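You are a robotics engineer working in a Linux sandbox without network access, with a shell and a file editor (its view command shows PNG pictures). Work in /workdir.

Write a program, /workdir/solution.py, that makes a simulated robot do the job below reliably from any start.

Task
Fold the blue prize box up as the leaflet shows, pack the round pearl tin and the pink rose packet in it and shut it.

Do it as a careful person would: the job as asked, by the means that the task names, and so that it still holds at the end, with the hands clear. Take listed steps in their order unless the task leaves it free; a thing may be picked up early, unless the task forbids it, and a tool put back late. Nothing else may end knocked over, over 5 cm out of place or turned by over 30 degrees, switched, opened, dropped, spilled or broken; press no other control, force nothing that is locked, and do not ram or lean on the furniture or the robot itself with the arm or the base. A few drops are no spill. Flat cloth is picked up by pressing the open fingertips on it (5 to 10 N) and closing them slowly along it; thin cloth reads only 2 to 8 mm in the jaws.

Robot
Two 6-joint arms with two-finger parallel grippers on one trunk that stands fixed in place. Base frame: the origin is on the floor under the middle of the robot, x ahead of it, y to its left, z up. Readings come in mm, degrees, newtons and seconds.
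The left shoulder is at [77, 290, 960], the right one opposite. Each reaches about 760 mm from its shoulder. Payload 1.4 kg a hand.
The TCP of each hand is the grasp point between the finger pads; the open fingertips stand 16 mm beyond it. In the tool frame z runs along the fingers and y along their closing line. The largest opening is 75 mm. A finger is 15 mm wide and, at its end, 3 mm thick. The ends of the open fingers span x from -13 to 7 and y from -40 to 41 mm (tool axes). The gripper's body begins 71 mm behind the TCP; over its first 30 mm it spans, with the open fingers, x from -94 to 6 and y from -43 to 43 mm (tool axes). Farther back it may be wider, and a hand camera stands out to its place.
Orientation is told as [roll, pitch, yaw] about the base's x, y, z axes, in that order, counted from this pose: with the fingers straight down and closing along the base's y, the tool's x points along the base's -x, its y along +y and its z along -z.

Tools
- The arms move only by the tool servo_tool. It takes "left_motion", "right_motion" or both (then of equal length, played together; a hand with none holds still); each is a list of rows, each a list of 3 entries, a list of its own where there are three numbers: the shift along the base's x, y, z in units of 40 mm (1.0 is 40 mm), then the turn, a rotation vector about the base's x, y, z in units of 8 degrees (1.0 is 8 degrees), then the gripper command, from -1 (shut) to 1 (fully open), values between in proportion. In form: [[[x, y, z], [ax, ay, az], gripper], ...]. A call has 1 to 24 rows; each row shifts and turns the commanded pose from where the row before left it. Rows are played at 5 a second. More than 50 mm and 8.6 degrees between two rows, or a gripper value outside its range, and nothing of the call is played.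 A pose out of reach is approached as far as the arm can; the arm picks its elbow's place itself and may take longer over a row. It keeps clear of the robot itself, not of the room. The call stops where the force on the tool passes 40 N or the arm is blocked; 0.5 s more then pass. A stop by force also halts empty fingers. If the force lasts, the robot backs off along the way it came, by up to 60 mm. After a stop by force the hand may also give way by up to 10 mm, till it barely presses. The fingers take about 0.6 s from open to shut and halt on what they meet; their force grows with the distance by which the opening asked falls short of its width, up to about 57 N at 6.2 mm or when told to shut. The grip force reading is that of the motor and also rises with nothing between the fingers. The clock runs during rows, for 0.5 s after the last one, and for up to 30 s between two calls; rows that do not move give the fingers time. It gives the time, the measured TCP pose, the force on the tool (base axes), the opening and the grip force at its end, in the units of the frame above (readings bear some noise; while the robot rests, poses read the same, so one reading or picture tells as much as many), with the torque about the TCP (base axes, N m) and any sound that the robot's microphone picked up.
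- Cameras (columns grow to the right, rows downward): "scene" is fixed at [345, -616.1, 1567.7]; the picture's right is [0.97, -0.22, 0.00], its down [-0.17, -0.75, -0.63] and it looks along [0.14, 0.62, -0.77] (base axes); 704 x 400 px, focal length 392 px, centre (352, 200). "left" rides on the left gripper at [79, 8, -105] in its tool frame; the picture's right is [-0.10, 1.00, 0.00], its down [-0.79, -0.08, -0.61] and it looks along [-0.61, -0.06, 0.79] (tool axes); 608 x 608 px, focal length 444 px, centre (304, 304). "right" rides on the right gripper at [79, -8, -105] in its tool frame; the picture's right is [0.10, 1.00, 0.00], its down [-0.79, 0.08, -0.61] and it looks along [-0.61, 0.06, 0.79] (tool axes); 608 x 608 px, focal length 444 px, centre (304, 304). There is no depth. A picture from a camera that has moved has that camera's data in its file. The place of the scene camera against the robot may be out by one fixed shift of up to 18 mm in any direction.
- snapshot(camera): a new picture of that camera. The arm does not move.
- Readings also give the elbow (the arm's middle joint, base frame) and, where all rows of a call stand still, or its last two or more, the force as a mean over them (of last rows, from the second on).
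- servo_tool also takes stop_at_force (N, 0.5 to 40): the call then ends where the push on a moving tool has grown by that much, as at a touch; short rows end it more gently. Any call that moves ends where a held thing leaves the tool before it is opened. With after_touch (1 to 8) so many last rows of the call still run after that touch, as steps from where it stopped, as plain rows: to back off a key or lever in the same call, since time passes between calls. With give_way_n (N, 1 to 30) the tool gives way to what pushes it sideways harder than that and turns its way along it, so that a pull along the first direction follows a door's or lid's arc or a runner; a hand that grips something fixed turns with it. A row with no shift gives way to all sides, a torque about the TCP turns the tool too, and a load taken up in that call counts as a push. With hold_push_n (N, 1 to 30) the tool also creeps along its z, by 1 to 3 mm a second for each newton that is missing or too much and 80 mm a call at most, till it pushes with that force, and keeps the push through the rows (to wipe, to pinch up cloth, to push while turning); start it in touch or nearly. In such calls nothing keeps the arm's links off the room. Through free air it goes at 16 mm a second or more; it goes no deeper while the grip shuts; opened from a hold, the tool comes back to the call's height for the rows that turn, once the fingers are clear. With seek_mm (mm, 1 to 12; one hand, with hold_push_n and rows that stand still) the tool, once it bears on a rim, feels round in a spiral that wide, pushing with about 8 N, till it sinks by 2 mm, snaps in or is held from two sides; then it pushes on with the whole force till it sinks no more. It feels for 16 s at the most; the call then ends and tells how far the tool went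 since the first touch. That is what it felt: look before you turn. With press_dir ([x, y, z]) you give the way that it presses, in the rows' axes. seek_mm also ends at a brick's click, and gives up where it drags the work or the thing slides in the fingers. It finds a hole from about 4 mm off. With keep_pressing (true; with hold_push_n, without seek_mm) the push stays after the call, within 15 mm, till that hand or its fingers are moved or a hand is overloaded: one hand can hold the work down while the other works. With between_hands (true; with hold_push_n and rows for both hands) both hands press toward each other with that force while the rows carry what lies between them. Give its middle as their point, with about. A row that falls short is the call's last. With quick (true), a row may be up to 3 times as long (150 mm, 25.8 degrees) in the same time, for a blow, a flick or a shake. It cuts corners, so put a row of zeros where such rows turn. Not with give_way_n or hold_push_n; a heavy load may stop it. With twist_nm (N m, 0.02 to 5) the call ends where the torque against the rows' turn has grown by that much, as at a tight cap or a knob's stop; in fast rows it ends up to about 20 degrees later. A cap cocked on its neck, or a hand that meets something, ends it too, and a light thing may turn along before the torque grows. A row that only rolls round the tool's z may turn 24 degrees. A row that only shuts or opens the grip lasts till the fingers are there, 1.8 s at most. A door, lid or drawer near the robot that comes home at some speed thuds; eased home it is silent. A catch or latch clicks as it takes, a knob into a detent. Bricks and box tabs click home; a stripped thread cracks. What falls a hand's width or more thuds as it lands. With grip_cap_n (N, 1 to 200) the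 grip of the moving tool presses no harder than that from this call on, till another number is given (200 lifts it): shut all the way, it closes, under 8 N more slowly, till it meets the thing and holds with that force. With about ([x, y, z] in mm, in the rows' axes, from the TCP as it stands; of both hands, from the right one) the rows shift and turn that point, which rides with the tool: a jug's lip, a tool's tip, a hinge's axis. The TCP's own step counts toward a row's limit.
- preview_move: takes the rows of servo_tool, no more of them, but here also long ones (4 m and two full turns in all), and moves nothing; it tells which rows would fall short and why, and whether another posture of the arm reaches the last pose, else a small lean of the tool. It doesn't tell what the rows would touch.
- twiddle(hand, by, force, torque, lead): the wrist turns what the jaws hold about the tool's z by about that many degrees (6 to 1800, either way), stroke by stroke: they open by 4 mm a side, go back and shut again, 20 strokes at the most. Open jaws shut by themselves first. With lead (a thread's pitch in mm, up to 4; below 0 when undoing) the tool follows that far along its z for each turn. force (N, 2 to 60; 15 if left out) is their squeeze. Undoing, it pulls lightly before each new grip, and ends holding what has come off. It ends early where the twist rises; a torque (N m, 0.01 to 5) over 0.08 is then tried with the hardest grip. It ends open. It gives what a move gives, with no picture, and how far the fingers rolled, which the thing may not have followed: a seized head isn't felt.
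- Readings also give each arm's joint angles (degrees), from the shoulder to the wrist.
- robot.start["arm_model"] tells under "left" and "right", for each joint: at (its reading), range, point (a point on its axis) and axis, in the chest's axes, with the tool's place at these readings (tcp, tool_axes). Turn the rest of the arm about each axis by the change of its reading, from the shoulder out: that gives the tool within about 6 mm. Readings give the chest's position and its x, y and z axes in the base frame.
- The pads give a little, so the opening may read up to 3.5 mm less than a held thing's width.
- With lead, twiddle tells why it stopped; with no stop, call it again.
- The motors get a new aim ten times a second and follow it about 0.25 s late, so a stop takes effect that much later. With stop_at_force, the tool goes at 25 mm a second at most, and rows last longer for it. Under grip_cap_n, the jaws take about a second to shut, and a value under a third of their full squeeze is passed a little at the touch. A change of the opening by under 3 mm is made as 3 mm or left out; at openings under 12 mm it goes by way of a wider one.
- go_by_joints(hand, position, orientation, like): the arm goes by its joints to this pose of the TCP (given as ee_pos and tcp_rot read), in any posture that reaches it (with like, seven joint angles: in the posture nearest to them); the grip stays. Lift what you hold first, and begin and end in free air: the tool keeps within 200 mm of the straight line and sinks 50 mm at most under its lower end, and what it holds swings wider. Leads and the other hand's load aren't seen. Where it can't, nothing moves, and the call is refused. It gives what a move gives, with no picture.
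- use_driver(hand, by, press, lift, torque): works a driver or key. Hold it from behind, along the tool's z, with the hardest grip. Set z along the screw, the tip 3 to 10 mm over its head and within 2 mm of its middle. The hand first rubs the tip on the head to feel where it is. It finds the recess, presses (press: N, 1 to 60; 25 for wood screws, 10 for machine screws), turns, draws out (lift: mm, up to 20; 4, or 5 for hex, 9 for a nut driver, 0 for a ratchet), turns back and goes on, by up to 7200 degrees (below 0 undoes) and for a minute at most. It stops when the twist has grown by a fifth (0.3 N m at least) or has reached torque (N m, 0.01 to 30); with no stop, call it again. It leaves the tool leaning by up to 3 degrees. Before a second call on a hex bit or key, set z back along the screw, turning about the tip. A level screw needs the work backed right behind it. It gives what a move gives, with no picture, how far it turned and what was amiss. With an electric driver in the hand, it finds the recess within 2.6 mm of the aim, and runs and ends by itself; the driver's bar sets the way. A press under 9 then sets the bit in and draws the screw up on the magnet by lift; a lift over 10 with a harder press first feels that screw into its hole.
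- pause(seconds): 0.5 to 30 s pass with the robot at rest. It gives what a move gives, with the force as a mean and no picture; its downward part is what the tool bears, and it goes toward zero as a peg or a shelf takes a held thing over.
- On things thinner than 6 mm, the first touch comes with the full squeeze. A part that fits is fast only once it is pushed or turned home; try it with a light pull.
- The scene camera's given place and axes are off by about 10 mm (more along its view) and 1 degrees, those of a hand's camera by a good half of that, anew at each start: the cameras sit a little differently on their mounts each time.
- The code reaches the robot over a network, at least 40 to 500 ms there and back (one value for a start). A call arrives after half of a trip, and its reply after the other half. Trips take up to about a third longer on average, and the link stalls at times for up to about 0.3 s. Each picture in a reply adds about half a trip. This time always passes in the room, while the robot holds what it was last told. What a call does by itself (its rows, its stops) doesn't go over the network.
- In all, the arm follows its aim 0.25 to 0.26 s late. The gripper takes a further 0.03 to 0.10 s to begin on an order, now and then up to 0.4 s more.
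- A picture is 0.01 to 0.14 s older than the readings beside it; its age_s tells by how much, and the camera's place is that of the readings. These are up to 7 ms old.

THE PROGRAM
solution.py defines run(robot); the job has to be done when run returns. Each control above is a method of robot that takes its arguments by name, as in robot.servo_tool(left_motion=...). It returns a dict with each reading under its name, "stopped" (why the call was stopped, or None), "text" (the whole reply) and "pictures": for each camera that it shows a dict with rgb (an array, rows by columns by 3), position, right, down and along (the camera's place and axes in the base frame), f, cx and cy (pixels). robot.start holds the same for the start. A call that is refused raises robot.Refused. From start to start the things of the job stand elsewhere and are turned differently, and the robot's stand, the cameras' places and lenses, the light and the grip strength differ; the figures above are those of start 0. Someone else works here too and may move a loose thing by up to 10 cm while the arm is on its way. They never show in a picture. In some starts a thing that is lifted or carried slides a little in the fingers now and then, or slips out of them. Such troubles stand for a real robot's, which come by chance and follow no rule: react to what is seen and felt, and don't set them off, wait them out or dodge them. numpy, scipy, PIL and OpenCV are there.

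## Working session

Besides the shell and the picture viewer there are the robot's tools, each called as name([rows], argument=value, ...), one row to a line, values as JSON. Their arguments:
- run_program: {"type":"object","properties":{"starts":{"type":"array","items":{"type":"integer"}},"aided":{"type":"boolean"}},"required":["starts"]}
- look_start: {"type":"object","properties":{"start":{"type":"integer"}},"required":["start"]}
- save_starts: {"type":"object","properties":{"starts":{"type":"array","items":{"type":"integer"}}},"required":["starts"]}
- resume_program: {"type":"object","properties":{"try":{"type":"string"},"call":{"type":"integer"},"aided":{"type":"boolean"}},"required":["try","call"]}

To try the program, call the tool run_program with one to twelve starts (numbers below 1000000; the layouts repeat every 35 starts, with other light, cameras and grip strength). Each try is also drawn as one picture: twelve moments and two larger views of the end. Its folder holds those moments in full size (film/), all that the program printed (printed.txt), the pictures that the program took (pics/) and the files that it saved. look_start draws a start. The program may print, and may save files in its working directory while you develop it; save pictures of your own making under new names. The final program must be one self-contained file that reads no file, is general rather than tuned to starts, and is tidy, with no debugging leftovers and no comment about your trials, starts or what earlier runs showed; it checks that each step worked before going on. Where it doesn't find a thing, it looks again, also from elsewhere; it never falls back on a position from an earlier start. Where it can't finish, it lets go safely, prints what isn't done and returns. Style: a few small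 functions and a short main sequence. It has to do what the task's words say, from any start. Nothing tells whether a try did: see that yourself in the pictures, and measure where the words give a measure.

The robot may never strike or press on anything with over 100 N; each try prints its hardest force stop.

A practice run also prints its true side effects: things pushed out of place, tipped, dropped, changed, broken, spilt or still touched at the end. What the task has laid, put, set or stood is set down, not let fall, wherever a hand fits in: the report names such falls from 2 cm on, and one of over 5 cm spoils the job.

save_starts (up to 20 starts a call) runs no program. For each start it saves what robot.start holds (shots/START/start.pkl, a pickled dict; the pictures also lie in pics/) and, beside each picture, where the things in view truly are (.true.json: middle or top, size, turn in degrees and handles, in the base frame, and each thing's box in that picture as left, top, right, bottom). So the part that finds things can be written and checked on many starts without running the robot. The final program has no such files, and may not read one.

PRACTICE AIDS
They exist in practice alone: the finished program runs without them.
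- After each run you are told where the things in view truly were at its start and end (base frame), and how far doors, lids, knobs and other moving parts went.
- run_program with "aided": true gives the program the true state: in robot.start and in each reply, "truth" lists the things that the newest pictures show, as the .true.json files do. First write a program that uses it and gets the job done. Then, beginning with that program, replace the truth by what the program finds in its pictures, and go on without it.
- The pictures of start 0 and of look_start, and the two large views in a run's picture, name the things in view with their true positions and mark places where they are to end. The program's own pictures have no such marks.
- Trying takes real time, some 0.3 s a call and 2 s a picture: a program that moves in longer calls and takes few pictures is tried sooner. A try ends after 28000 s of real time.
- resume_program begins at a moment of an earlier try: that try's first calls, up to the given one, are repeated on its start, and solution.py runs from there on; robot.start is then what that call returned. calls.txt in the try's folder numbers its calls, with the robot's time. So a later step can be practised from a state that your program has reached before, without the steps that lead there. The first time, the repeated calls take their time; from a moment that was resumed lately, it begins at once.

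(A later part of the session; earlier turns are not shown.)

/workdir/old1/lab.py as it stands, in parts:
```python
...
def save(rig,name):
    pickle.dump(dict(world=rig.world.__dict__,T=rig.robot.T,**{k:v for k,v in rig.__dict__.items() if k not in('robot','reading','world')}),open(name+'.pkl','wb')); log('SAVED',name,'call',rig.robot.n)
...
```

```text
truly, at the start (base frame, mm): blue prize box middle [374.0, -16.0, 751.0], turned 169.0 degrees; round pearl tin middle [560.0, 267.0, 760.0], turned 88.0 degrees; blue prize box inside top [374.0, -18.0, 753.0], turned 169.0 degrees; pink rose packet middle [480.0, -440.0, 760.0], turned -77.0 degrees; blue prize box right back ear middle [241.0, -98.0, 751.0], turned to 0.0 degrees (shut 90.0, open 0.0); blue prize box back wall middle [354.0, -120.0, 751.0], turned to -0.0 degrees (shut 90.0, open 0.0); blue prize box right lid wing middle [231.0, -202.0, 751.0], turned to 0.0 degrees (shut 90.0, open 0.0); blue prize box lid middle [335.0, -219.0, 751.0], turned to -0.0 degrees (shut 90.0, open 0.0); blue prize box right side middle [261.0, 6.0, 751.0], turned to -0.0 degrees (shut 90.0, open 0.0); blue prize box lid flap middle [317.0, -313.0, 751.0], turned to 0.0 degrees (shut 90.0, open 0.0); blue prize box left lid wing middle [438.0, -242.0, 751.0], turned to 0.0 degrees (shut 90.0, open 0.0); blue prize box left back ear middle [468.0, -141.0, 751.0], turned to 0.0 degrees (shut 90.0, open 0.0); blue prize box left side middle [488.0, -38.0, 751.0], turned to 0.0 degrees (shut 90.0, open 0.0); blue prize box front wall middle [394.0, 88.0, 751.0], turned to -0.0 degrees (shut 90.0, open 0.0); blue prize box wall top middle [399.0, 115.0, 751.0], turned to -0.0 degrees (shut 90.0, open 0.0); blue prize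 box left front ear middle [508.0, 68.0, 751.0], turned to -0.0 degrees (shut 90.0, open 0.0)
truly, at the end (base frame, mm): blue prize box middle [375.0, 71.0, 751.0], turned 179.0 degrees; blue prize box wall top middle [377.0, 149.0, 800.0], turned to 78.6 degrees (shut 90.0, open 0.0); blue prize box front wall middle [377.0, 153.0, 776.0], turned to 89.5 degrees (shut 90.0, open 0.0); blue prize box inner wall middle [377.0, 145.0, 777.0], turned to 100.4 degrees (shut 90.0, open 0.0); blue prize box lid flap middle [377.0, 141.0, 779.0], turned to 86.7 degrees (shut 90.0, open 0.0); blue prize box lid middle [375.0, 64.0, 799.0], turned to 93.0 degrees (shut 90.0, open 0.0); blue prize box right lid wing middle [291.0, 69.0, 781.0], turned to 97.3 degrees (shut 90.0, open 0.0); blue prize box right side middle [284.0, 73.0, 776.0], turned to 89.3 degrees (shut 90.0, open 0.0); blue prize box left side middle [467.0, 69.0, 776.0], turned to 89.3 degrees (shut 90.0, open 0.0); blue prize box back wall middle [373.0, -12.0, 776.0], turned to 87.5 degrees (shut 90.0, open 0.0); box leaflet middle [681.0, -219.0, 883.0], turned -104.0 degrees
truly, parts that move: blue prize box right back ear turns from 90 (shut) to 0 (open) degrees: 0 at the start, -5.5 to 144 on the way, 89.6 at the end; blue prize box back wall turns from 90 (shut) to 0 (open) degrees: -0 at the start, -2.6 to 90.5 on the way, 87.5 at the end; blue prize box right lid wing turns from 90 (shut) to 0 (open) degrees: 0 at the start, 0 to 167 on the way, 97.3 at the end; blue prize box lid turns from 90 (shut) to 0 (open) degrees: -0 at the start, -1.2 to 93 on the way, 93 at the end; blue prize box right side turns from 90 (shut) to 0 (open) degrees: -0 at the start, -0.2 to 137.4 on the way, 89.3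 at the end; blue prize box lid flap turns from 90 (shut) to 0 (open) degrees: 0 at the start, 0 to 120.9 on the way, 86.7 at the end; blue prize box left lid wing turns from 90 (shut) to 0 (open) degrees: 0 at the start, 0 to 165.6 on the way, 97 at the end; blue prize box left back ear turns from 90 (shut) to 0 (open) degrees: 0 at the start, -6.7 to 148.8 on the way, 89.6 at the end

start 132: the program ran to its end; ended at 993 s after 471 calls; force stops 0; side effects: none; picture: runs/107_start132/film.png
truly, at the start (base frame, mm): blue prize box middle [367.0, 124.0, 751.0], turned -174.0 degrees; round pearl tin middle [520.0, 323.0, 760.0], turned -162.0 degrees; blue prize box inside top [368.0, 122.0, 753.0], turned -174.0 degrees; pink rose packet middle [367.0, -340.0, 760.0], turned 148.0 degrees; blue prize box lid flap middle [397.0, -177.0, 751.0], turned to 0.0 degrees (shut 90.0, open 0.0); blue prize box inner wall middle [352.0, 283.0, 751.0], turned to 0.0 degrees (shut 90.0, open 0.0); blue prize box wall top middle [354.0, 257.0, 751.0], turned to -0.0 degrees (shut 90.0, open 0.0); blue prize box right front ear middle [242.0, 220.0, 751.0], turned to -0.0 degrees (shut 90.0, open 0.0); blue prize box right lid wing middle [283.0, -95.0, 751.0], turned to 0.0 degrees (shut 90.0, open 0.0); blue prize box front wall middle [357.0, 229.0, 751.0], turned to -0.0 degrees (shut 90.0, open 0.0); blue prize box lid middle [388.0, -81.0, 751.0], turned to 0.0 degrees (shut 90.0, open 0.0); blue prize box left front ear middle [472.0, 242.0, 751.0], turned to -0.0 degrees (shut 90.0, open 0.0); blue prize box left lid wing middle [493.0, -74.0, 751.0], turned to 0.0 degrees (shut 90.0, open 0.0)
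truly, at the end (base frame, mm): blue prize box middle [379.0, 95.0, 751.0], turned -179.0 degrees; blue prize box wall top middle [378.0, 174.0, 800.0], turned to 79.3 degrees (shut 90.0, open 0.0); blue prize box front wall middle [378.0, 177.0, 776.0], turned to 89.5 degrees (shut 90.0, open 0.0); blue prize box inner wall middle [378.0, 170.0, 777.0], turned to 99.7 degrees (shut 90.0, open 0.0); blue prize box lid middle [380.0, 88.0, 797.0], turned to 94.1 degrees (shut 90.0, open 0.0); blue prize box right side middle [288.0, 94.0, 776.0], turned to 89.5 degrees (shut 90.0, open 0.0); blue prize box right lid wing middle [294.0, 89.0, 779.0], turned to 94.4 degrees (shut 90.0, open 0.0); blue prize box left side middle [471.0, 97.0, 776.0], turned to 89.5 degrees (shut 90.0, open 0.0); blue prize box back wall middle [381.0, 13.0, 776.0], turned to 87.5 degrees (shut 90.0, open 0.0); box leaflet middle [644.0, -8.0, 883.0], turned -88.0 degrees
truly, parts that move: blue prize box lid flap turns from 90 (shut) to 0 (open) degrees: 0 at the start, 0 to 121.5 on the way, 85.6 at the end; blue prize box inner wall turns from 90 (shut) to 0 (open) degrees: 0 at the start, 0 to 101 on the way, 99.7 at the end; blue prize box wall top turns from 90 (shut) to 0 (open) degrees: -0 at the start, -0 to 98 on the way, 79.3 at the end; blue prize box right front ear turns from 90 (shut) to 0 (open) degrees: -0 at the start, -15.8 to 149.2 on the way, 89.6 at the end; blue prize box right lid wing turns from 90 (shut) to 0 (open) degrees: 0 at the start, 0 to 160.3 on the way, 94.4 at the end; blue prize box front wall turns from 90 (shut) to 0 (open) degrees: -0 at the start, -0 to 90.8 on the way, 89.5 at the end; blue prize box lid turns from 90 (shut) to 0 (open) degrees: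 0 at the start, -0.6 to 94.1 on the way, 94.1 at the end; blue prize box left front ear turns from 90 (shut) to 0 (open) degrees: -0 at the start, -6.1 to 149.8 on the way, 89.6 at the end

start 133: the program ran to its end; ended at 825 s after 450 calls; force stops 0; side effects: none; picture: runs/107_start133/film.png
truly, at the start (base frame, mm): blue prize box middle [478.0, -30.0, 751.0], turned -159.0 degrees; round pearl tin middle [520.0, 243.0, 760.0], turned 38.0 degrees; blue prize box inside top [478.0, -31.0, 753.0], turned -159.0 degrees; pink rose packet middle [620.0, -405.0, 760.0], turned 24.0 degrees; blue prize box right lid wing middle [454.0, -263.0, 751.0], turned to 0.0 degrees (shut 90.0, open 0.0); blue prize box right back ear middle [407.0, -169.0, 751.0], turned to 0.0 degrees (shut 90.0, open 0.0); blue prize box inner wall middle [421.0, 120.0, 751.0], turned to 0.0 degrees (shut 90.0, open 0.0); blue prize box lid flap middle [586.0, -312.0, 751.0], turned to 0.0 degrees (shut 90.0, open 0.0); blue prize box wall top middle [430.0, 95.0, 751.0], turned to -0.0 degrees (shut 90.0, open 0.0)
truly, at the end (base frame, mm): blue prize box middle [437.0, 95.0, 751.0], turned -177.0 degrees; blue prize box wall top middle [433.0, 173.0, 800.0], turned to 81.9 degrees (shut 90.0, open 0.0); blue prize box front wall middle [433.0, 176.0, 776.0], turned to 89.5 degrees (shut 90.0, open 0.0); blue prize box inner wall middle [433.0, 169.0, 777.0], turned to 97.2 degrees (shut 90.0, open 0.0); blue prize box right side middle [346.0, 89.0, 776.0], turned to 89.6 degrees (shut 90.0, open 0.0); blue prize box right lid wing middle [353.0, 85.0, 778.0], turned to 95.2 degrees (shut 90.0, open 0.0); blue prize box lid middle [438.0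, 88.0, 796.0], turned to 94.9 degrees (shut 90.0, open 0.0); blue prize box left side middle [529.0, 100.0, 776.0], turned to 89.6 degrees (shut 90.0, open 0.0); blue prize box right back ear middle [378.0, 13.0, 776.0], turned to 89.6 degrees (shut 90.0, open 0.0); blue prize box back wall middle [442.0, 12.0, 776.0], turned to 87.6 degrees (shut 90.0, open 0.0)
truly, parts that move: blue prize box right lid wing turns from 90 (shut) to 0 (open) degrees: 0 at the start, -2.9 to 164.2 on the way, 95.2 at the end; blue prize box right back ear turns from 90 (shut) to 0 (open) degrees: 0 at the start, -13.3 to 144.8 on the way, 89.6 at the end; blue prize box inner wall turns from 90 (shut) to 0 (open) degrees: 0 at the start, 0 to 100.8 on the way, 97.2 at the end; blue prize box lid flap turns from 90 (shut) to 0 (open) degrees: 0 at the start, 0 to 121.5 on the way, 84.9 at the end; blue prize box wall top turns from 90 (shut) to 0 (open) degrees: -0 at the start, -0 to 98.2 on the way, 81.9 at the end; blue prize box lid turns from 90 (shut) to 0 (open) degrees: 0 at the start, -0.8 to 94.9 on the way, 94.9 at the end; blue prize box front wall turns from 90 (shut) to 0 (open) degrees: -0 at the start, -0 to 90.7 on the way, 89.5 at the end; blue prize box back wall turns from 90 (shut) to 0 (open) degrees: -0 at the start, -1.3 to 90.5 on the way, 87.6 at the end

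start 134: the program ran to its end; ended at 730 s after 403 calls; force stops 0; side effects: none; picture: runs/107_start134/film.png
truly, at the start (base frame, mm): blue prize box middle [418.0, 34.0, 751.0], turned 177.0 degrees; round pearl tin middle [476.0, 351.0, 760.0], turned -14.0 degrees; blue prize box inside top [418.0, 33.0, 753.0], turned 177.0 degrees; pink rose packet middle [565.0, -345.0, 760.0], turned -153.0 degrees; blue prize box right front ear middle [308.0, 147.0, 751.0], turned to -0.0 degrees (shut 90.0, open 0.0); blue prize box right side middle [303.0, 40.0, 751.0], turned to 0.0 degrees (shut 90.0, open 0.0); blue prize box front wall middle [424.0, 140.0, 751.0], turned to -0.0 degrees (shut 90.0, open 0.0); blue prize box wall top middle [425.0, 167.0, 751.0], turned to -0.0 degrees (shut 90.0, open 0.0); blue prize box inner wall middle [426.0, 194.0, 751.0], turned to 0.0 degrees (shut 90.0, open 0.0); blue prize box right back ear middle [298.0, -65.0, 751.0], turned to 0.0 degrees (shut 90.0, open 0.0); blue prize box lid flap middle [403.0, -268.0, 751.0], turned to 0.0 degrees (shut 90.0, open 0.0); blue prize box back wall middle [413.0, -71.0, 751.0], turned to -0.0 degrees (shut 90.0, open 0.0); blue prize box left front ear middle [539.0, 136.0, 751.0], turned to -0.0 degrees (shut 90.0, open 0.0); cotton craft rag middle [578.0, -622.0, 951.0], its own corners [[692.0, -512.0, 951.0], [474.0, -506.0, 951.0], [468.0, -726.0, 951.0], [686.0, -732.0, 951.0]], 100% lying open; blue prize box left side middle [534.0, 29.0, 751.0], turned to 0.0 degrees (shut 90.0, open 0.0); blue prize box right lid wing middle [303.0, -170.0, 751.0], turned to 0.0 degrees (shut 90.0, open 0.0)
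truly, at the end (base frame, mm): blue prize box middle [303.0, 199.0, 751.0], turned -170.0 degrees; round pearl tin middle [344.0, 225.0, 763.0], turned -47.0 degrees; blue prize box inside top [303.0, 197.0, 753.0], turned -170.0 degrees; pink rose packet middle [656.0, -304.0, 760.0], turned -154.0 degrees; blue prize box wall top middle [288.0, 276.0, 800.0], turned to 81.0 degrees (shut 90.0, open 0.0); blue prize box inner wall middle [289.0, 272.0, 777.0], turned to 98.0 degrees (shut 90.0, open 0.0); blue prize box front wall middle [288.0, 279.0, 776.0], turned to 89.5 degrees (shut 90.0, open 0.0); blue prize box left side middle [393.0, 216.0, 776.0], turned to 88.9 degrees (shut 90.0, open 0.0); blue prize box right side middle [212.0, 182.0, 776.0], turned to 89.5 degrees (shut 90.0, open 0.0); blue prize box left back ear middle [381.0, 132.0, 776.0], turned to 86.4 degrees (shut 90.0, open 0.0); blue prize box left lid wing middle [410.0, 77.0, 864.0], turned to 101.0 degrees (shut 90.0, open 0.0); blue prize box lid middle [330.0, 48.0, 852.0], turned to 12.1 degrees (shut 90.0, open 0.0); blue prize box back wall middle [320.0, 102.0, 769.0], turned to 46.9 degrees (shut 90.0, open 0.0); blue prize box right back ear middle [253.0, 109.0, 776.0], turned to 86.3 degrees (shut 90.0, open 0.0); blue prize box lid flap middle [335.0, 21.0, 933.0], turned to 69.2 degrees (shut 90.0, open 0.0); blue prize box right lid wing middle [244.0, 46.0, 864.0], turned to 96.8 degrees (shut 90.0, open 0.0)
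truly, parts that move: blue prize box right front ear turns from 90 (shut) to 0 (open) degrees: -0 at the start, -32.7 to 147.1 on the way, 89.6 at the end; blue prize box right side turns from 90 (shut) to 0 (open) degrees: 0 at the start, -0.1 to 147.9 on the way, 89.5 at the end; blue prize box front wall turns from 90 (shut) to 0 (open) degrees: -0 at the start, -0 to 90.7 on the way, 89.5 at the end; blue prize box wall top turns from 90 (shut) to 0 (open) degrees: -0 at the start, -0 to 97.7 on the way, 81 at the end; blue prize box inner wall turns from 90 (shut) to 0 (open) degrees: 0 at the start, 0 to 106.2 on the way, 98 at the end; blue prize box right back ear turns from 90 (shut) to 0 (open) degrees: 0 at the start, -32.6 to 151.9 on the way, 86.3 at the end; blue prize box lid flap turns from 90 (shut) to 0 (open) degrees: 0 at the start, 0 to 120.6 on the way, 69.2 at the end; blue prize box back wall turns from 90 (shut) to 0 (open) degrees: -0 at the start, -2 to 90.5 on the way, 46.9 at the end
Stopped: the hands cannot get at it. Not done: pack gifts, shut box

start 135: the program ran to its end; ended at 755 s after 420 calls; force stops 0; side effects: none; picture: runs/107_start135/film.png
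truly, at the start (base frame, mm): blue prize box middle [452.0, 53.0, 751.0], turned -173.0 degrees; round pearl tin middle [632.0, 272.0, 760.0], turned -129.0 degrees; blue prize box inside top [452.0, 51.0, 753.0], turned -173.0 degrees; pink rose packet middle [384.0, -359.0, 760.0], turned 114.0 degrees; blue prize box right lid wing middle [371.0, -167.0, 751.0], turned to 0.0 degrees (shut 90.0, open 0.0); blue prize box right back ear middle [349.0, -65.0, 751.0], turned to 0.0 degrees (shut 90.0, open 0.0); blue prize box lid middle [476.0, -152.0, 751.0], turned to 0.0 degrees (shut 90.0, open 0.0); blue prize box back wall middle [464.0, -52.0, 751.0], turned to -0.0 degrees (shut 90.0, open 0.0); blue prize box right side middle [337.0, 40.0, 751.0], turned to 0.0 degrees (shut 90.0, open 0.0); blue prize box lid flap middle [487.0, -247.0, 751.0], turned to 0.0 degrees (shut 90.0, open 0.0); blue prize box left lid wing middle [581.0, -143.0, 751.0], turned to 0.0 degrees (shut 90.0, open 0.0); blue prize box right front ear middle [325.0, 146.0, 751.0], turned to -0.0 degrees (shut 90.0, open 0.0); blue prize box left back ear middle [579.0, -38.0, 751.0], turned to 0.0 degrees (shut 90.0, open 0.0); blue prize box inner wall middle [433.0, 212.0, 751.0], turned to 0.0 degrees (shut 90.0, open 0.0); blue prize box front wall middle [440.0, 158.0, 751.0], turned to -0.0 degrees (shut 90.0, open 0.0); blue prize box left side middle [567.0, 66.0, 751.0], turned to 0.0 degrees (shut 90.0, open 0.0)
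truly, at the end (base frame, mm): blue prize box middle [385.0, 93.0, 751.0], turned -178.0 degrees; blue prize box wall top middle [382.0, 172.0, 800.0], turned to 81.4 degrees (shut 90.0, open 0.0); blue prize box front wall middle [382.0, 175.0, 776.0], turned to 89.5 degrees (shut 90.0, open 0.0); blue prize box inner wall middle [382.0, 168.0, 777.0], turned to 97.7 degrees (shut 90.0, open 0.0); blue prize box lid middle [385.0, 86.0, 797.0], turned to 94.1 degrees (shut 90.0, open 0.0); blue prize box right side middle [293.0, 90.0, 776.0], turned to 89.5 degrees (shut 90.0, open 0.0); blue prize box right lid wing middle [300.0, 86.0, 779.0], turned to 96.1 degrees (shut 90.0, open 0.0); blue prize box left side middle [477.0, 97.0, 776.0], turned to 89.5 degrees (shut 90.0, open 0.0); blue prize box back wall middle [388.0, 11.0, 776.0], turned to 87.5 degrees (shut 90.0, open 0.0)
truly, parts that move: blue prize box right lid wing turns from 90 (shut) to 0 (open) degrees: 0 at the start, 0 to 164.9 on the way, 96.1 at the end; blue prize box right back ear turns from 90 (shut) to 0 (open) degrees: 0 at the start, -16.3 to 143.5 on the way, 89.7 at the end; blue prize box lid turns from 90 (shut) to 0 (open) degrees: 0 at the start, -0.7 to 94.1 on the way, 94.1 at the end; blue prize box back wall turns from 90 (shut) to 0 (open) degrees: -0 at the start, -1.3 to 90.5 on the way, 87.5 at the end; blue prize box right side turns from 90 (shut) to 0 (open) degrees: 0 at the start, -2.1 to 142.2 on the way, 89.5 at the end; blue prize box lid flap turns from 90 (shut) to 0 (open) degrees: 0 at the start, 0 to 126.1 on the way, 85.6 at the end; blue prize box left lid wing turns from 90 (shut) to 0 (open) degrees: 0 at the start, 0 to 172 on the way, 100.8 at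 the end; blue prize box right front ear turns from 90 (shut) to 0 (open) degrees: -0 at the start, -16.3 to 150.2 on the way, 89.6 at the end

start 136: the program ran to its end; ended at 927 s after 462 calls; force stops 0; side effects: none; picture: runs/107_start136/film.png
truly, at the start (base frame, mm): blue prize box middle [424.0, 22.0, 751.0], turned 154.0 degrees; round pearl tin middle [500.0, 328.0, 760.0], turned 56.0 degrees; blue prize box inside top [423.0, 21.0, 753.0], turned 154.0 degrees; pink rose packet middle [529.0, -280.0, 760.0], turned 49.0 degrees; blue prize box right side middle [320.0, 72.0, 751.0], turned to 0.0 degrees (shut 90.0, open 0.0); blue prize box back wall middle [378.0, -73.0, 751.0], turned to -0.0 degrees (shut 90.0, open 0.0); blue prize box right front ear middle [366.0, 169.0, 751.0], turned to -0.0 degrees (shut 90.0, open 0.0); blue prize box lid middle [334.0, -164.0, 751.0], turned to 0.0 degrees (shut 90.0, open 0.0); blue prize box right back ear middle [274.0, -23.0, 751.0], turned to 0.0 degrees (shut 90.0, open 0.0); blue prize box right lid wing middle [238.0, -121.0, 751.0], turned to 0.0 degrees (shut 90.0, open 0.0); blue prize box lid flap middle [293.0, -250.0, 751.0], turned to 0.0 degrees (shut 90.0, open 0.0); blue prize box front wall middle [470.0, 117.0, 751.0], turned to -0.0 degrees (shut 90.0, open 0.0); blue prize box left lid wing middle [428.0, -212.0, 751.0], turned to 0.0 degrees (shut 90.0, open 0.0); blue prize box left back ear middle [482.0, -123.0, 751.0], turned to 0.0 degrees (shut 90.0, open 0.0); blue prize box wall top middle [482.0, 142.0, 751.0], turned to -0.0 degrees (shut 90.0, open 0.0); blue prize box inner wall middle [493.0, 166.0, 751.0], turned to 0.0 degrees (shut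 90.0, open 0.0)
truly, at the end (base frame, mm): blue prize box middle [396.0, 82.0, 751.0], turned 179.0 degrees; blue prize box wall top middle [397.0, 160.0, 800.0], turned to 80.7 degrees (shut 90.0, open 0.0); blue prize box front wall middle [397.0, 164.0, 776.0], turned to 89.5 degrees (shut 90.0, open 0.0); blue prize box inner wall middle [397.0, 156.0, 777.0], turned to 98.3 degrees (shut 90.0, open 0.0); blue prize box lid flap middle [397.0, 152.0, 778.0], turned to 86.6 degrees (shut 90.0, open 0.0); blue prize box lid middle [396.0, 75.0, 799.0], turned to 93.1 degrees (shut 90.0, open 0.0); blue prize box right lid wing middle [311.0, 78.0, 780.0], turned to 98.0 degrees (shut 90.0, open 0.0); blue prize box right side middle [304.0, 83.0, 776.0], turned to 89.3 degrees (shut 90.0, open 0.0); blue prize box left side middle [488.0, 81.0, 776.0], turned to 89.3 degrees (shut 90.0, open 0.0); blue prize box back wall middle [395.0, -1.0, 776.0], turned to 87.5 degrees (shut 90.0, open 0.0); cotton craft rag middle [578.0, -622.0, 951.0], its own corners [[692.0, -512.0, 951.0], [474.0, -506.0, 951.0], [468.0, -726.0, 951.0], [686.0, -732.0, 951.0]], 100% lying open
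truly, parts that move: blue prize box right side turns from 90 (shut) to 0 (open) degrees: 0 at the start, 0 to 135.6 on the way, 89.3 at the end; blue prize box back wall turns from 90 (shut) to 0 (open) degrees: -0 at the start, -1.3 to 90.5 on the way, 87.5 at the end; blue prize box right front ear turns from 90 (shut) to 0 (open) degrees: -0 at the start, -2.4 to 150.9 on the way, 89.6 at the end; blue prize box lid turns from 90 (shut) to 0 (open) degrees: 0 at the start, -0.8 to 93.1 on the way, 93.1 at the end; blue prize box right back ear turns from 90 (shut) to 0 (open) degrees: 0 at the start, -2.4 to 146.2 on the way, 89.5 at the end; blue prize box right lid wing turns from 90 (shut) to 0 (open) degrees: 0 at the start, 0 to 166.7 on the way, 98 at the end; blue prize box lid flap turns from 90 (shut) to 0 (open) degrees: 0 at the start, 0 to 119.7 on the way, 86.6 at the end; blue prize box front wall turns from 90 (shut) to 0 (open) degrees: -0 at the start, -0 to 90.8 on the way, 89.5 at the end
```

```bash
cd /workdir; tail -42 runs/107_start134/calls.txt | awk '{printf "%s:%s ", $1, substr($4,1,4)}'; echo; ls runs/107_start134/pics/*.png | tail -24 | xargs -n1 basename | tr '\n' ' '; sed -n '/^def carrying/,/^def side_tilt/p' src/i_jobs.py; python - <<'EOF'
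import glob
from PIL import Image,ImageDraw
F=sorted(glob.glob('/workdir/runs/107_start134/pics/*.png'))[-18:]
im=Image.new('RGB',(6*260,3*260))
for k,f in enumerate(F):
    t=Image.open(f).convert('RGB').resize((260,260)); ImageDraw.Draw(t).text((3,3),f.split('/')[-1],fill=(255,255,0)); im.paste(t,(k%6*260,k//6*260))
im.save('/workdir/pics/a.png')
EOF
```

```text
362:serv 363:snap 364:snap 365:prev 366:serv 367:snap 368:serv 369:serv 370:snap 371:serv 372:serv 373:snap 374:snap 375:serv 376:snap 377:snap 378:serv 379:snap 380:snap 381:serv 382:snap 383:snap 384:serv 385:snap 386:snap 387:prev 388:serv 389:snap 390:serv 391:serv 392:snap 393:snap 394:serv 395:serv 396:serv 397:snap 398:serv 399:serv 400:snap 401:snap 402:serv 403:serv 
402_right.png 404_left.png 405_right.png 407_left.png 411_left.png 412_right.png 415_right.png 418_right.png 421_left.png 422_right.png 424_left.png 425_right.png 427_left.png 428_right.png 431_left.png 432_right.png 434_left.png 435_right.png 438_right.png 441_left.png 442_right.png 446_right.png 449_left.png 450_right.png def carrying(rig):
    """Takes the tray to its place by its front wall."""
    return [{"left": (*handling((0, 78), way_to_place(rig)), raised_card(rig.world["creases"], without=FRONT))}]


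def side_tilt(world, end):
```

```bash
cd /workdir; md5sum solution.py; wc -l src/*.py solution.py; cat src/i_jobs.py; cat src/k_main.py
```

```text
293cca44f125c18b32b53a2668673728  solution.py
   123 src/a_base.py
   126 src/b_box.py
   170 src/c_vision.py
   179 src/d_model.py
   170 src/e_rig.py
   239 src/f_plan.py
   192 src/g_fold.py
   156 src/h_look.py
   173 src/i_jobs.py
   157 src/j_pack.py
   179 src/k_main.py
  1851 solution.py
  3715 total
# ---------------------------------------------------------------- the leaflet's steps, each as a choice of jobs

ENDS = {"far": 1, "near": -1}
FRONT = ["front", "rim", "inner", "far front ear", "near front ear"]


def swing(crease, start, top, lift):
    """Steps that fold a panel past its place and hold it there, since it springs back by two fifths."""
    angles = np.linspace(start, top, int((top - start) / 18) + 2)[1:]
    lifts = np.interp(angles, (50, 100, 150), (lift, 3.2, 4)) * np.minimum((angles - start) / max(start / 1.5, 1), 1)
    steps = [({crease: angle}, force, np.interp(angle, (25, 55, 90), (6.5, 4, 0)), 3)
             for angle, force in zip(angles, lifts)]
    return [({crease: start}, 0, np.interp(start, (30, 80), (5, 0)), 3)] + steps + [(*steps[-1][:3], 25)]


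def way_to_place(rig):
    """The shifts and turns that take the box to its place in three stages."""
    origin, frame = rig.world.box()
    shift, yaw = (vec(*rig.place[:2], origin[2]) - origin) @ frame, rig.place[2] - rig.world["box"][5]
    return [(shift * share, turn(Z * yaw * share)) for share in (1 / 3, 2 / 3, 1)]


def sliding(rig):
    """Drags the card to its place under two fingers, which press where the table bears it."""
    (origin, frame), card = rig.world.box(), raised_card(rig.world["creases"])

    def dragging(hand, ys):
        spots = grid(ys, (-20, 5, 30, 55), [2])[:, (1, 0, 2)]
        spot = spots[np.argmax(np.minimum((origin + spots @ frame.T)[:, 0], max(rig.table.edge + 35, 300)))]
        stops = [shift + spin @ spot for shift, spin in way_to_place(rig)]
        pull = 2.5 * unit(stops[-1] - spot) * min(np.linalg.norm(stops[-1] - spot) / 10, 1) - 5 * Z

        def route(axes):
            return ([Aim(spot + 4 * Z, axes), Aim(spot, axes, push=-5 * Z)]
                    + [Aim(stop, axes, 0, pull, 2) for stop in stops])
        return route, pressing(spot, hand, None)[1], card
    return [{"left": dragging("left", (110, 30) if rig.world.angle("front") < 5 else [-20]),
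             "right": dragging("right", (-230, -160))}]


def carrying(rig):
    """Takes the tray to its place by its front wall."""
    return [{"left": (*handling((0, 78), way_to_place(rig)), raised_card(rig.world["creases"], without=FRONT))}]


def side_tilt(world, end):
    """Starts a side's crease: the side is held on the table while the card is lifted by the opposite one."""
    flip, side, other = ENDS[end], end + " side", "near side" if end == "far" else "far side"
    bent = world.angle(other)
    steps = [({side: angle, other: bent + give}, *rest) for angle, give, *rest in (
        (0, 0, 0, 6, 3), (3, 1, 0.7, 6, 2), (8, 2, 1.1, 6, 2), (14, 3, 1.3, 6, 1), (22, 3, 1.3, 5.5, 2),
        (34, 4, 1.3, 5, 2), (46, 4, 1.4, 4.5, 2), (46, 4, 1.4, 4.5, 7), (30, 3, 0.8, 4, 3), (15, 1, 0.4, 3, 3))]
    return [fold_job(world, roles, partial(sweeping, opening=opening), other,
                     (-139.4 * flip, 30 * HANDS[roles[0]]), steps, (105 * flip, 15 * HANDS[roles[1]]), 12, side)
            for roles, opening in product(ROLES, (0, 75) if bent > 8 else [75])]


def side_fold(world, end, depth):
    side = end + " side"
    return [fold_job(world, roles, partial(sweeping, depth=depth, opening=opening), side,
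                     (139.4 * ENDS[end], 40 * HANDS[roles[0]]), swing(side, world.angle(side), 149, 3.8),
                     (0, 20 * HANDS[roles[1]]), 16) for roles, opening in product(ROLES, (0, 75))]


def ear_fold(world, ear):
    side, (_, way, _) = PANELS[ear][:2]
    flip, roles, start = ENDS[ear.split()[0]], ROLES[int(way < 0)], world.angle(ear)
    steps = [({ear: angle, side: 85}, 1.5, 0, 3) for angle in np.linspace(start, 150, 6)[1:]]
    steps = [({ear: start}, 0, 0, 3)] + steps + [(steps[-1][0], 1.3, 0, 20)]
    return [fold_job(world, roles, partial(swinging, hand=roles[0]), ear, (137.5 * flip, 117 * way), steps,
                     (93.5 * flip, -51 * way), 6, holding=clamping)]


def front_roll(world):
    start = max(world.angle("front"), 11)
    if world.angle("rim") + world.angle("inner") > 35:
        stroke, spot = rolling_again, 149.5
        steps = [({"front": angle}, min(force, 4), 0, 3) for angle, force in np.linspace((start, 0), (90, 6), 5)]
    else:
        stroke, spot = rolling, 182.4
        steps = [(start, 0, 0, 4, 3), (start - 3, 5, 1.5, 5, 3)] + [(max(front, start), *rest) for front, *rest in (
            (11, 6, 2.2, 5.5, 3), (26, 8.5, 3.2, 5.5, 4), (45, 8.5, 3, 4, 3), (62, 8, 2.5, 2, 3), (76, 8, 2.3, 0, 3))]
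        steps = [({"front": front, "rim": give, "inner": give}, *rest) for front, give, *rest in steps]
    return [fold_job(world, ROLES[0], stroke, "inner", (0, spot), steps, (94 * flip, -44.5), 12, holding=lifting)
            for flip in (1, -1)]


def rim_press(world):
    """Presses the rolled front wall's tabs into their slots."""
    def route(axes):
        return [Aim((0, 77, 58), axes), Aim((0, 77, 51), axes, push=-5 * Z, rows=4),
                Aim((0, 77, 51), axes, push=-16 * Z, rows=4), Aim((0, 77, 51), axes, push=-16 * Z, rows=4)]
    return [{"left": (route, stances(-Y, (0, 10), SIDEWAYS[:3], [0]), raised_card(world["creases"], without=FRONT))}]


def wing_tilt(world, end):
    """Starts a wing's crease: the wing is held on the table while the box is tipped onto it."""
    flip, wing = ENDS[end], end + " wing"

    def tipping(top):
        angles = 0, 17, 34, top, top, 34, 24, 15, 8, 0
        return handling((0, 78), [about(vec(90 * flip, 0, 1.3), Y * flip * angle) for angle in angles],
                        15, (51 - top) / 3)
    press, choices = pressing((105 * flip, -215), "right", -12 * Z)
    card = np.concatenate([raised_card(with_angles(world["creases"], {wing: angle}), wing) for angle in (0, 22, 45)])
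    return [{"left": (*tipping(top), raised_card(world["creases"], without=FRONT)),
             "right": (lambda axes: press(axes)[:1] + press(axes), choices, card)} for top in (51, 45)]


def wing_fold(world, end, depth):
    flip, wing = ENDS[end], end + " wing"
    return [fold_job(world, ROLES[1], partial(sweeping, depth=depth, opening=opening), wing, (126.9 * flip, -205),
                     swing(wing, world.angle(wing), 156 + world.angle(wing) / 12, 4.6), (offset * flip, -170), 11)
            for opening, offset in ((0, 10), (75, 0))]


def back_tilt(world):
    """Starts the back wall's crease by tipping the tray onto it, which leaves the lid raised off the table."""
    moves = [about(vec(0, -HALF_Y, 1.3), X * angle) for angle in (15, 30, 45, 45, 30, 15, 5, 0)]
    return [{"left": (*handling((HALF_X * flip, -10), moves, 15),
                      raised_card(world["creases"], without=[end + " side"]))}
            for end, flip in ENDS.items()]


def flap_fold(world):
    start = max(world.angle("flap"), 28)
    steps = [({"flap": start}, 0, 0, 3)] * 2 + [({"flap": start}, 4.2, 4, 3)] + swing("flap", start, 122, 4.2)[1:]
    steps = [({**angles, "back": 0, "lid": 0}, *rest) for angles, *rest in steps]
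    return [fold_job(world, ROLES[1], partial(sweeping, depth=16, rising=0.15, backs=(35, 28, 42)), "flap", (0, -322.7),
                     steps, (0, -205), 13, holding=rocking)]


def back_fold(world):
    """Stands the back wall up and starts the lid's crease, while the front wall is held."""
    back, lid = world.angle("back"), world.angle("lid")
    steps = [(back, lid, 0, 0, 3)] + [(angle, lid + give, 1, 0.8, 4)
                                      for angle, give in ((25, 4), (45, 8), (65, 10), (85, 12)) if angle > back + 5]
    steps += [(90, 22, 1.5, 0.3, 4), (90, 32, 1.6, 0.3, 4), (90, 32, 1.6, 0.3, 15),
              (75, 26, 0.5, 0, 4), (52, 18, 0, 0, 4)]

    def holding(axes):
        place = Aim((0, 78, 26), axes, 40)
        return [place, place.but(opening=0, rows=5), place.but(opening=0, push=-3 * Z)]
    return lid_job(world, partial(sweeping, depth=22, rising=0.25, backs=(35, 28, 42), inset=70), -282.7, steps,
                   holding, stances(-Y, [0], SIDEWAYS[:5], (90, -90)))


def lid_shut(world):
    """Lowers the lid against a stop at the front wall, which then tucks the flap in."""
    start = vec(world.angle("back"), world.angle("lid"), 0, 0)
    steps = [(*step, 4) for step in np.linspace(start, (90, max(55, start[1] + 3), 2, 0), 5)] + [
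        (90, 64, 2.7, 0, 4), (90, 70, 2.7, 0, 4), (90, 70, 2.2, 0, 1), (90, 70, 2.2, 0, 1), (90, 70, 2.6, -0.6, 1),
        (90, 70, 4, -2.4, 1), (90, 75, 4.2, -2.8, 4), (90, 80, 4.1, -3.1, 4), (90, 81, 3.6, 0, 1), (90, 85, 5.3, 0, 4),
        (90, 88, 5.6, 0, 4)]
    stiffness = 1 - world.angle("lid") / 300        # a crease grows softer as it is bent
    steps = [(back, lid, stiffness * lift, stiffness * press, rows) for back, lid, lift, press, rows in steps]

    def tucking(axes):
        stop = Aim((0, 88, 36), axes, 70, -0.1 * Z)
        tuck = [Aim((0, y, z), axes, 70, -push * Z, rows) for y, z, push, rows in (
            (108, 40, 0, 1), (108, 86, 0, 1), (85, 78, 0.1, 4), (68, 72, 0.1, 5), (70, 61, 0.1, 1), (72, 58, 0.1, 1),
            (100, 60, 0, 1))]
        return [stop.but(10 * Y, push=0 * Z)] + [stop] * 8 + tuck
    return lid_job(world, spanning, -192, steps, tucking, stances(-Y, (25, 32, 18), [0], [0]))


def lid_job(world, stroke, spot, steps, route, choices):
    """A job in which the right hand moves back wall and lid, and the left one works at the front wall."""
    steps = [({"back": back, "lid": lid}, *rest) for back, lid, *rest in steps]
    job = fold_job(world, ROLES[1], stroke, "lid", (0, spot), steps, (0, 0), 0)
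    return [{**job, "left": (route, choices, raised_card(world["creases"], without=FRONT + ["flap"]))}]


# ---------------------------------------------------------------- the job

BEST_X = 390
MOST_TRIES = 8
STEADY = 55         # how far the box's middle must be from the table's edge for it not to tip over
BORNE = 104         # and for all of its floor to lie on the table
SPRUNG = {"front": 52, "rim": 45, "inner": 62}
TRAY = {"front": 89.5, "rim": 81, "inner": 98,
        "far side": 90, "near side": 90, "far front ear": 90, "near front ear": 90}


def folding_place(rig, reach, y, pried):
    """Where both hands get at a card whose edges reach this far from its middle.
    An edge that is to be pried up must lie either well over the table's edge or well inside it."""
    xs = np.arange(355.0, 440)
    overhang = rig.table.edge - (xs - reach)
    room = np.min(rig.table.ends[np.abs(rig.table.ys - y + 70) < 230]) - xs - reach
    costs = (np.abs(xs - BEST_X) + 5 * np.maximum(rig.table.edge + STEADY - xs, 0) + 2 * np.maximum(34 - room, 0)
             + 30 * pried * np.maximum(23 - np.abs(overhang + 7), 0))
    return vec(xs[np.argmin(costs)], y, 0)


def hook_depth(rig, end, spot):
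    """How far a finger may reach below an edge of the flat card, if that hangs over the table's edge."""
    origin, frame = rig.world.box()
    return 10 if (origin + frame @ vec(spot[0] * ENDS[end], spot[1], 0))[0] < rig.table.edge - 8 else None


def until(rig, done, what, attempt):
    while not done():
        if rig.tries == MOST_TRIES:
            raise Failed(what + " did not come off")
        DEBUG(None, 'step', what)
        attempt()
        rig.tries += 1
    rig.tries = 0


def is_placed(rig, slack):
    return np.all(np.abs(rig.world.state[BOX_POSE] - rig.place) < slack * vec(1, 2, 0.4))


def bring_box(rig, slack=9):
    """Brings the box to its place, unless it lies that near it."""
    for tries in range(6):
        if is_placed(rig, slack + 2 * tries):
            return
        DEBUG(None, 'step', 'moving the box')
        if carry_out(rig, plan(rig, *(carrying if rig.world.locked else sliding)(rig)), drag):
            way = np.abs(rig.place - rig.world.state[BOX_POSE])
            rig.world.reset(BOX_POSE, rig.place, 3 + 0.15 * way + 0.03 * way.max())
        look(rig)
    raise Failed("the box does not come to its place")


def pull_in(rig):
    """Brings the whole of the box's floor onto the table."""
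    rig.place[0] = max(rig.place[0], rig.table.edge + BORNE)
    bring_box(rig)


def work(rig, jobs):
    """Does one of the jobs that come into question.
    If the hands cannot get at the box, it is moved a little, by turns nearer and farther."""
    bring_box(rig, slack=20 if rig.tries < 2 else 7)
    try:
        carry_out(rig, plan(rig, *jobs(rig.world)))
    except Failed:
        rig.place[0] = max(rig.place[0] + 9 * rig.tries * (-1) ** rig.tries, rig.table.edge + STEADY)
        bring_box(rig, slack=7)


def crease(rig, name, least, rest, jobs, **others):
    """Works a crease until it stays at the least angle; rest is where it should come to lie."""
    def attempt():
        work(rig, jobs)
        look(rig, {name: rest, **others})
    until(rig, lambda: rig.world.angle(name) > least, "folding the " + name, attempt)


def raise_sides(rig):
    def depth(end):
        return hook_depth(rig, end, (139.4, 0))
    for end in ENDS:
        if depth(end) is None:
            crease(rig, end + " side", 6, 14, lambda world: side_tilt(world, end))
    for end in ENDS:
        crease(rig, end + " side", 74, 81, lambda world: side_fold(world, end, depth(end)))


def roll_front(rig):
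    """One try at rolling the front wall. If it is then seen to stand, the tray's creases count as locked."""
    work(rig, front_roll)
    tray, shots = deepcopy(rig.world), shots_from(rig, OVER_FRONT)
    tray.lock(TRAY)
    share, tray = recognise(tray, shots, TRAY)
    before_wall = shots[0].kind_at(tray.box_view(shots[0]).pixels(grid(range(-60, 61, 10), [100], [25])))
    DEBUG(rig, 'look', (share, tray)); DEBUG(None, 'step', 'blue %.2f hidden %.2f' % (np.mean(before_wall == BLUE), np.mean(before_wall == HIDDEN)))
    if share > 0.7 and np.mean(before_wall == BLUE) < 0.3:
        rig.world = tray
    look(rig, SPRUNG if not rig.world.locked else ())


def lock_front(rig):
    until(rig, lambda: rig.world.locked, "rolling the front wall", partial(roll_front, rig))
    for _ in range(2):
        if "click" not in rig.heard:
            DEBUG(None, 'step', 'press')
            work(rig, rim_press)
            look(rig)


def raise_wings(rig):
    for end in ENDS:
        if hook_depth(rig, end, (126.9, -205)) is None:
            crease(rig, end + " wing", 7, 16, lambda world: wing_tilt(world, end))
    for end in ENDS:
        crease(rig, end + " wing", 87, 93, lambda world: wing_fold(world, end, hook_depth(rig, end, (126.9, -205))))


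def prepare(rig):
    shots = survey(rig)
    rig.table = Table(rig.world, shots, isinstance(rig.robot, Mirrored))
    rig.obstacles, rig.place = rig.table.obstacles(), folding_place(rig, 139.4, 15, pried=True)
    rig.gifts = {gift: find_gift(rig, gift, shots) for gift in GIFTS}
    park(rig)
    for gift in GIFTS:
        until(rig, partial(is_aside, rig, gift), f"putting the {gift} aside", partial(put_aside, rig, gift))
    bring_box(rig)


def fold_ears(rig):
    for end in ENDS:
        for ear in (end + " front ear", end + " back ear"):
            crease(rig, ear, 82, 89, partial(ear_fold, ear=ear))
        pull_in(rig)


def move_for_lid(rig):
    rig.place = folding_place(rig, 126.9, 80, pried=False)
    bring_box(rig)


def stand_back(rig):
    crease(rig, "back", 35, 44, back_fold, lid=13)


def raise_lid(rig):
    pull_in(rig)
    crease(rig, "back", 8, 14, back_tilt)
    crease(rig, "flap", 55, 69, flap_fold)
    stand_back(rig)


def pack_gifts(rig):
    bring_box(rig, slack=20)
    for gift in 2 * list(GIFTS):
        until(rig, partial(is_packed, rig, gift), f"packing the {gift}", partial(pack, rig, gift))


def shut_box(rig):
    stand_back(rig)
    crease(rig, "lid", 85, 92, lid_shut, back=89, flap=88)


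STEPS = prepare, raise_sides, fold_ears, lock_front, move_for_lid, raise_wings, raise_lid, pack_gifts, shut_box


def run(robot):
    rig, left = Rig(robot), list(STEPS)
    try:
        while left:
            left[0](rig)
            del left[0]
    except (Failed, robot.Refused) as trouble:
        print(f"Stopped: {trouble}. Not done:", ", ".join(step.__name__.replace("_", " ") for step in left))
        with suppress(Failed, robot.Refused):
            let_go(rig, dict.fromkeys(HANDS, 75))
            park(rig)
```

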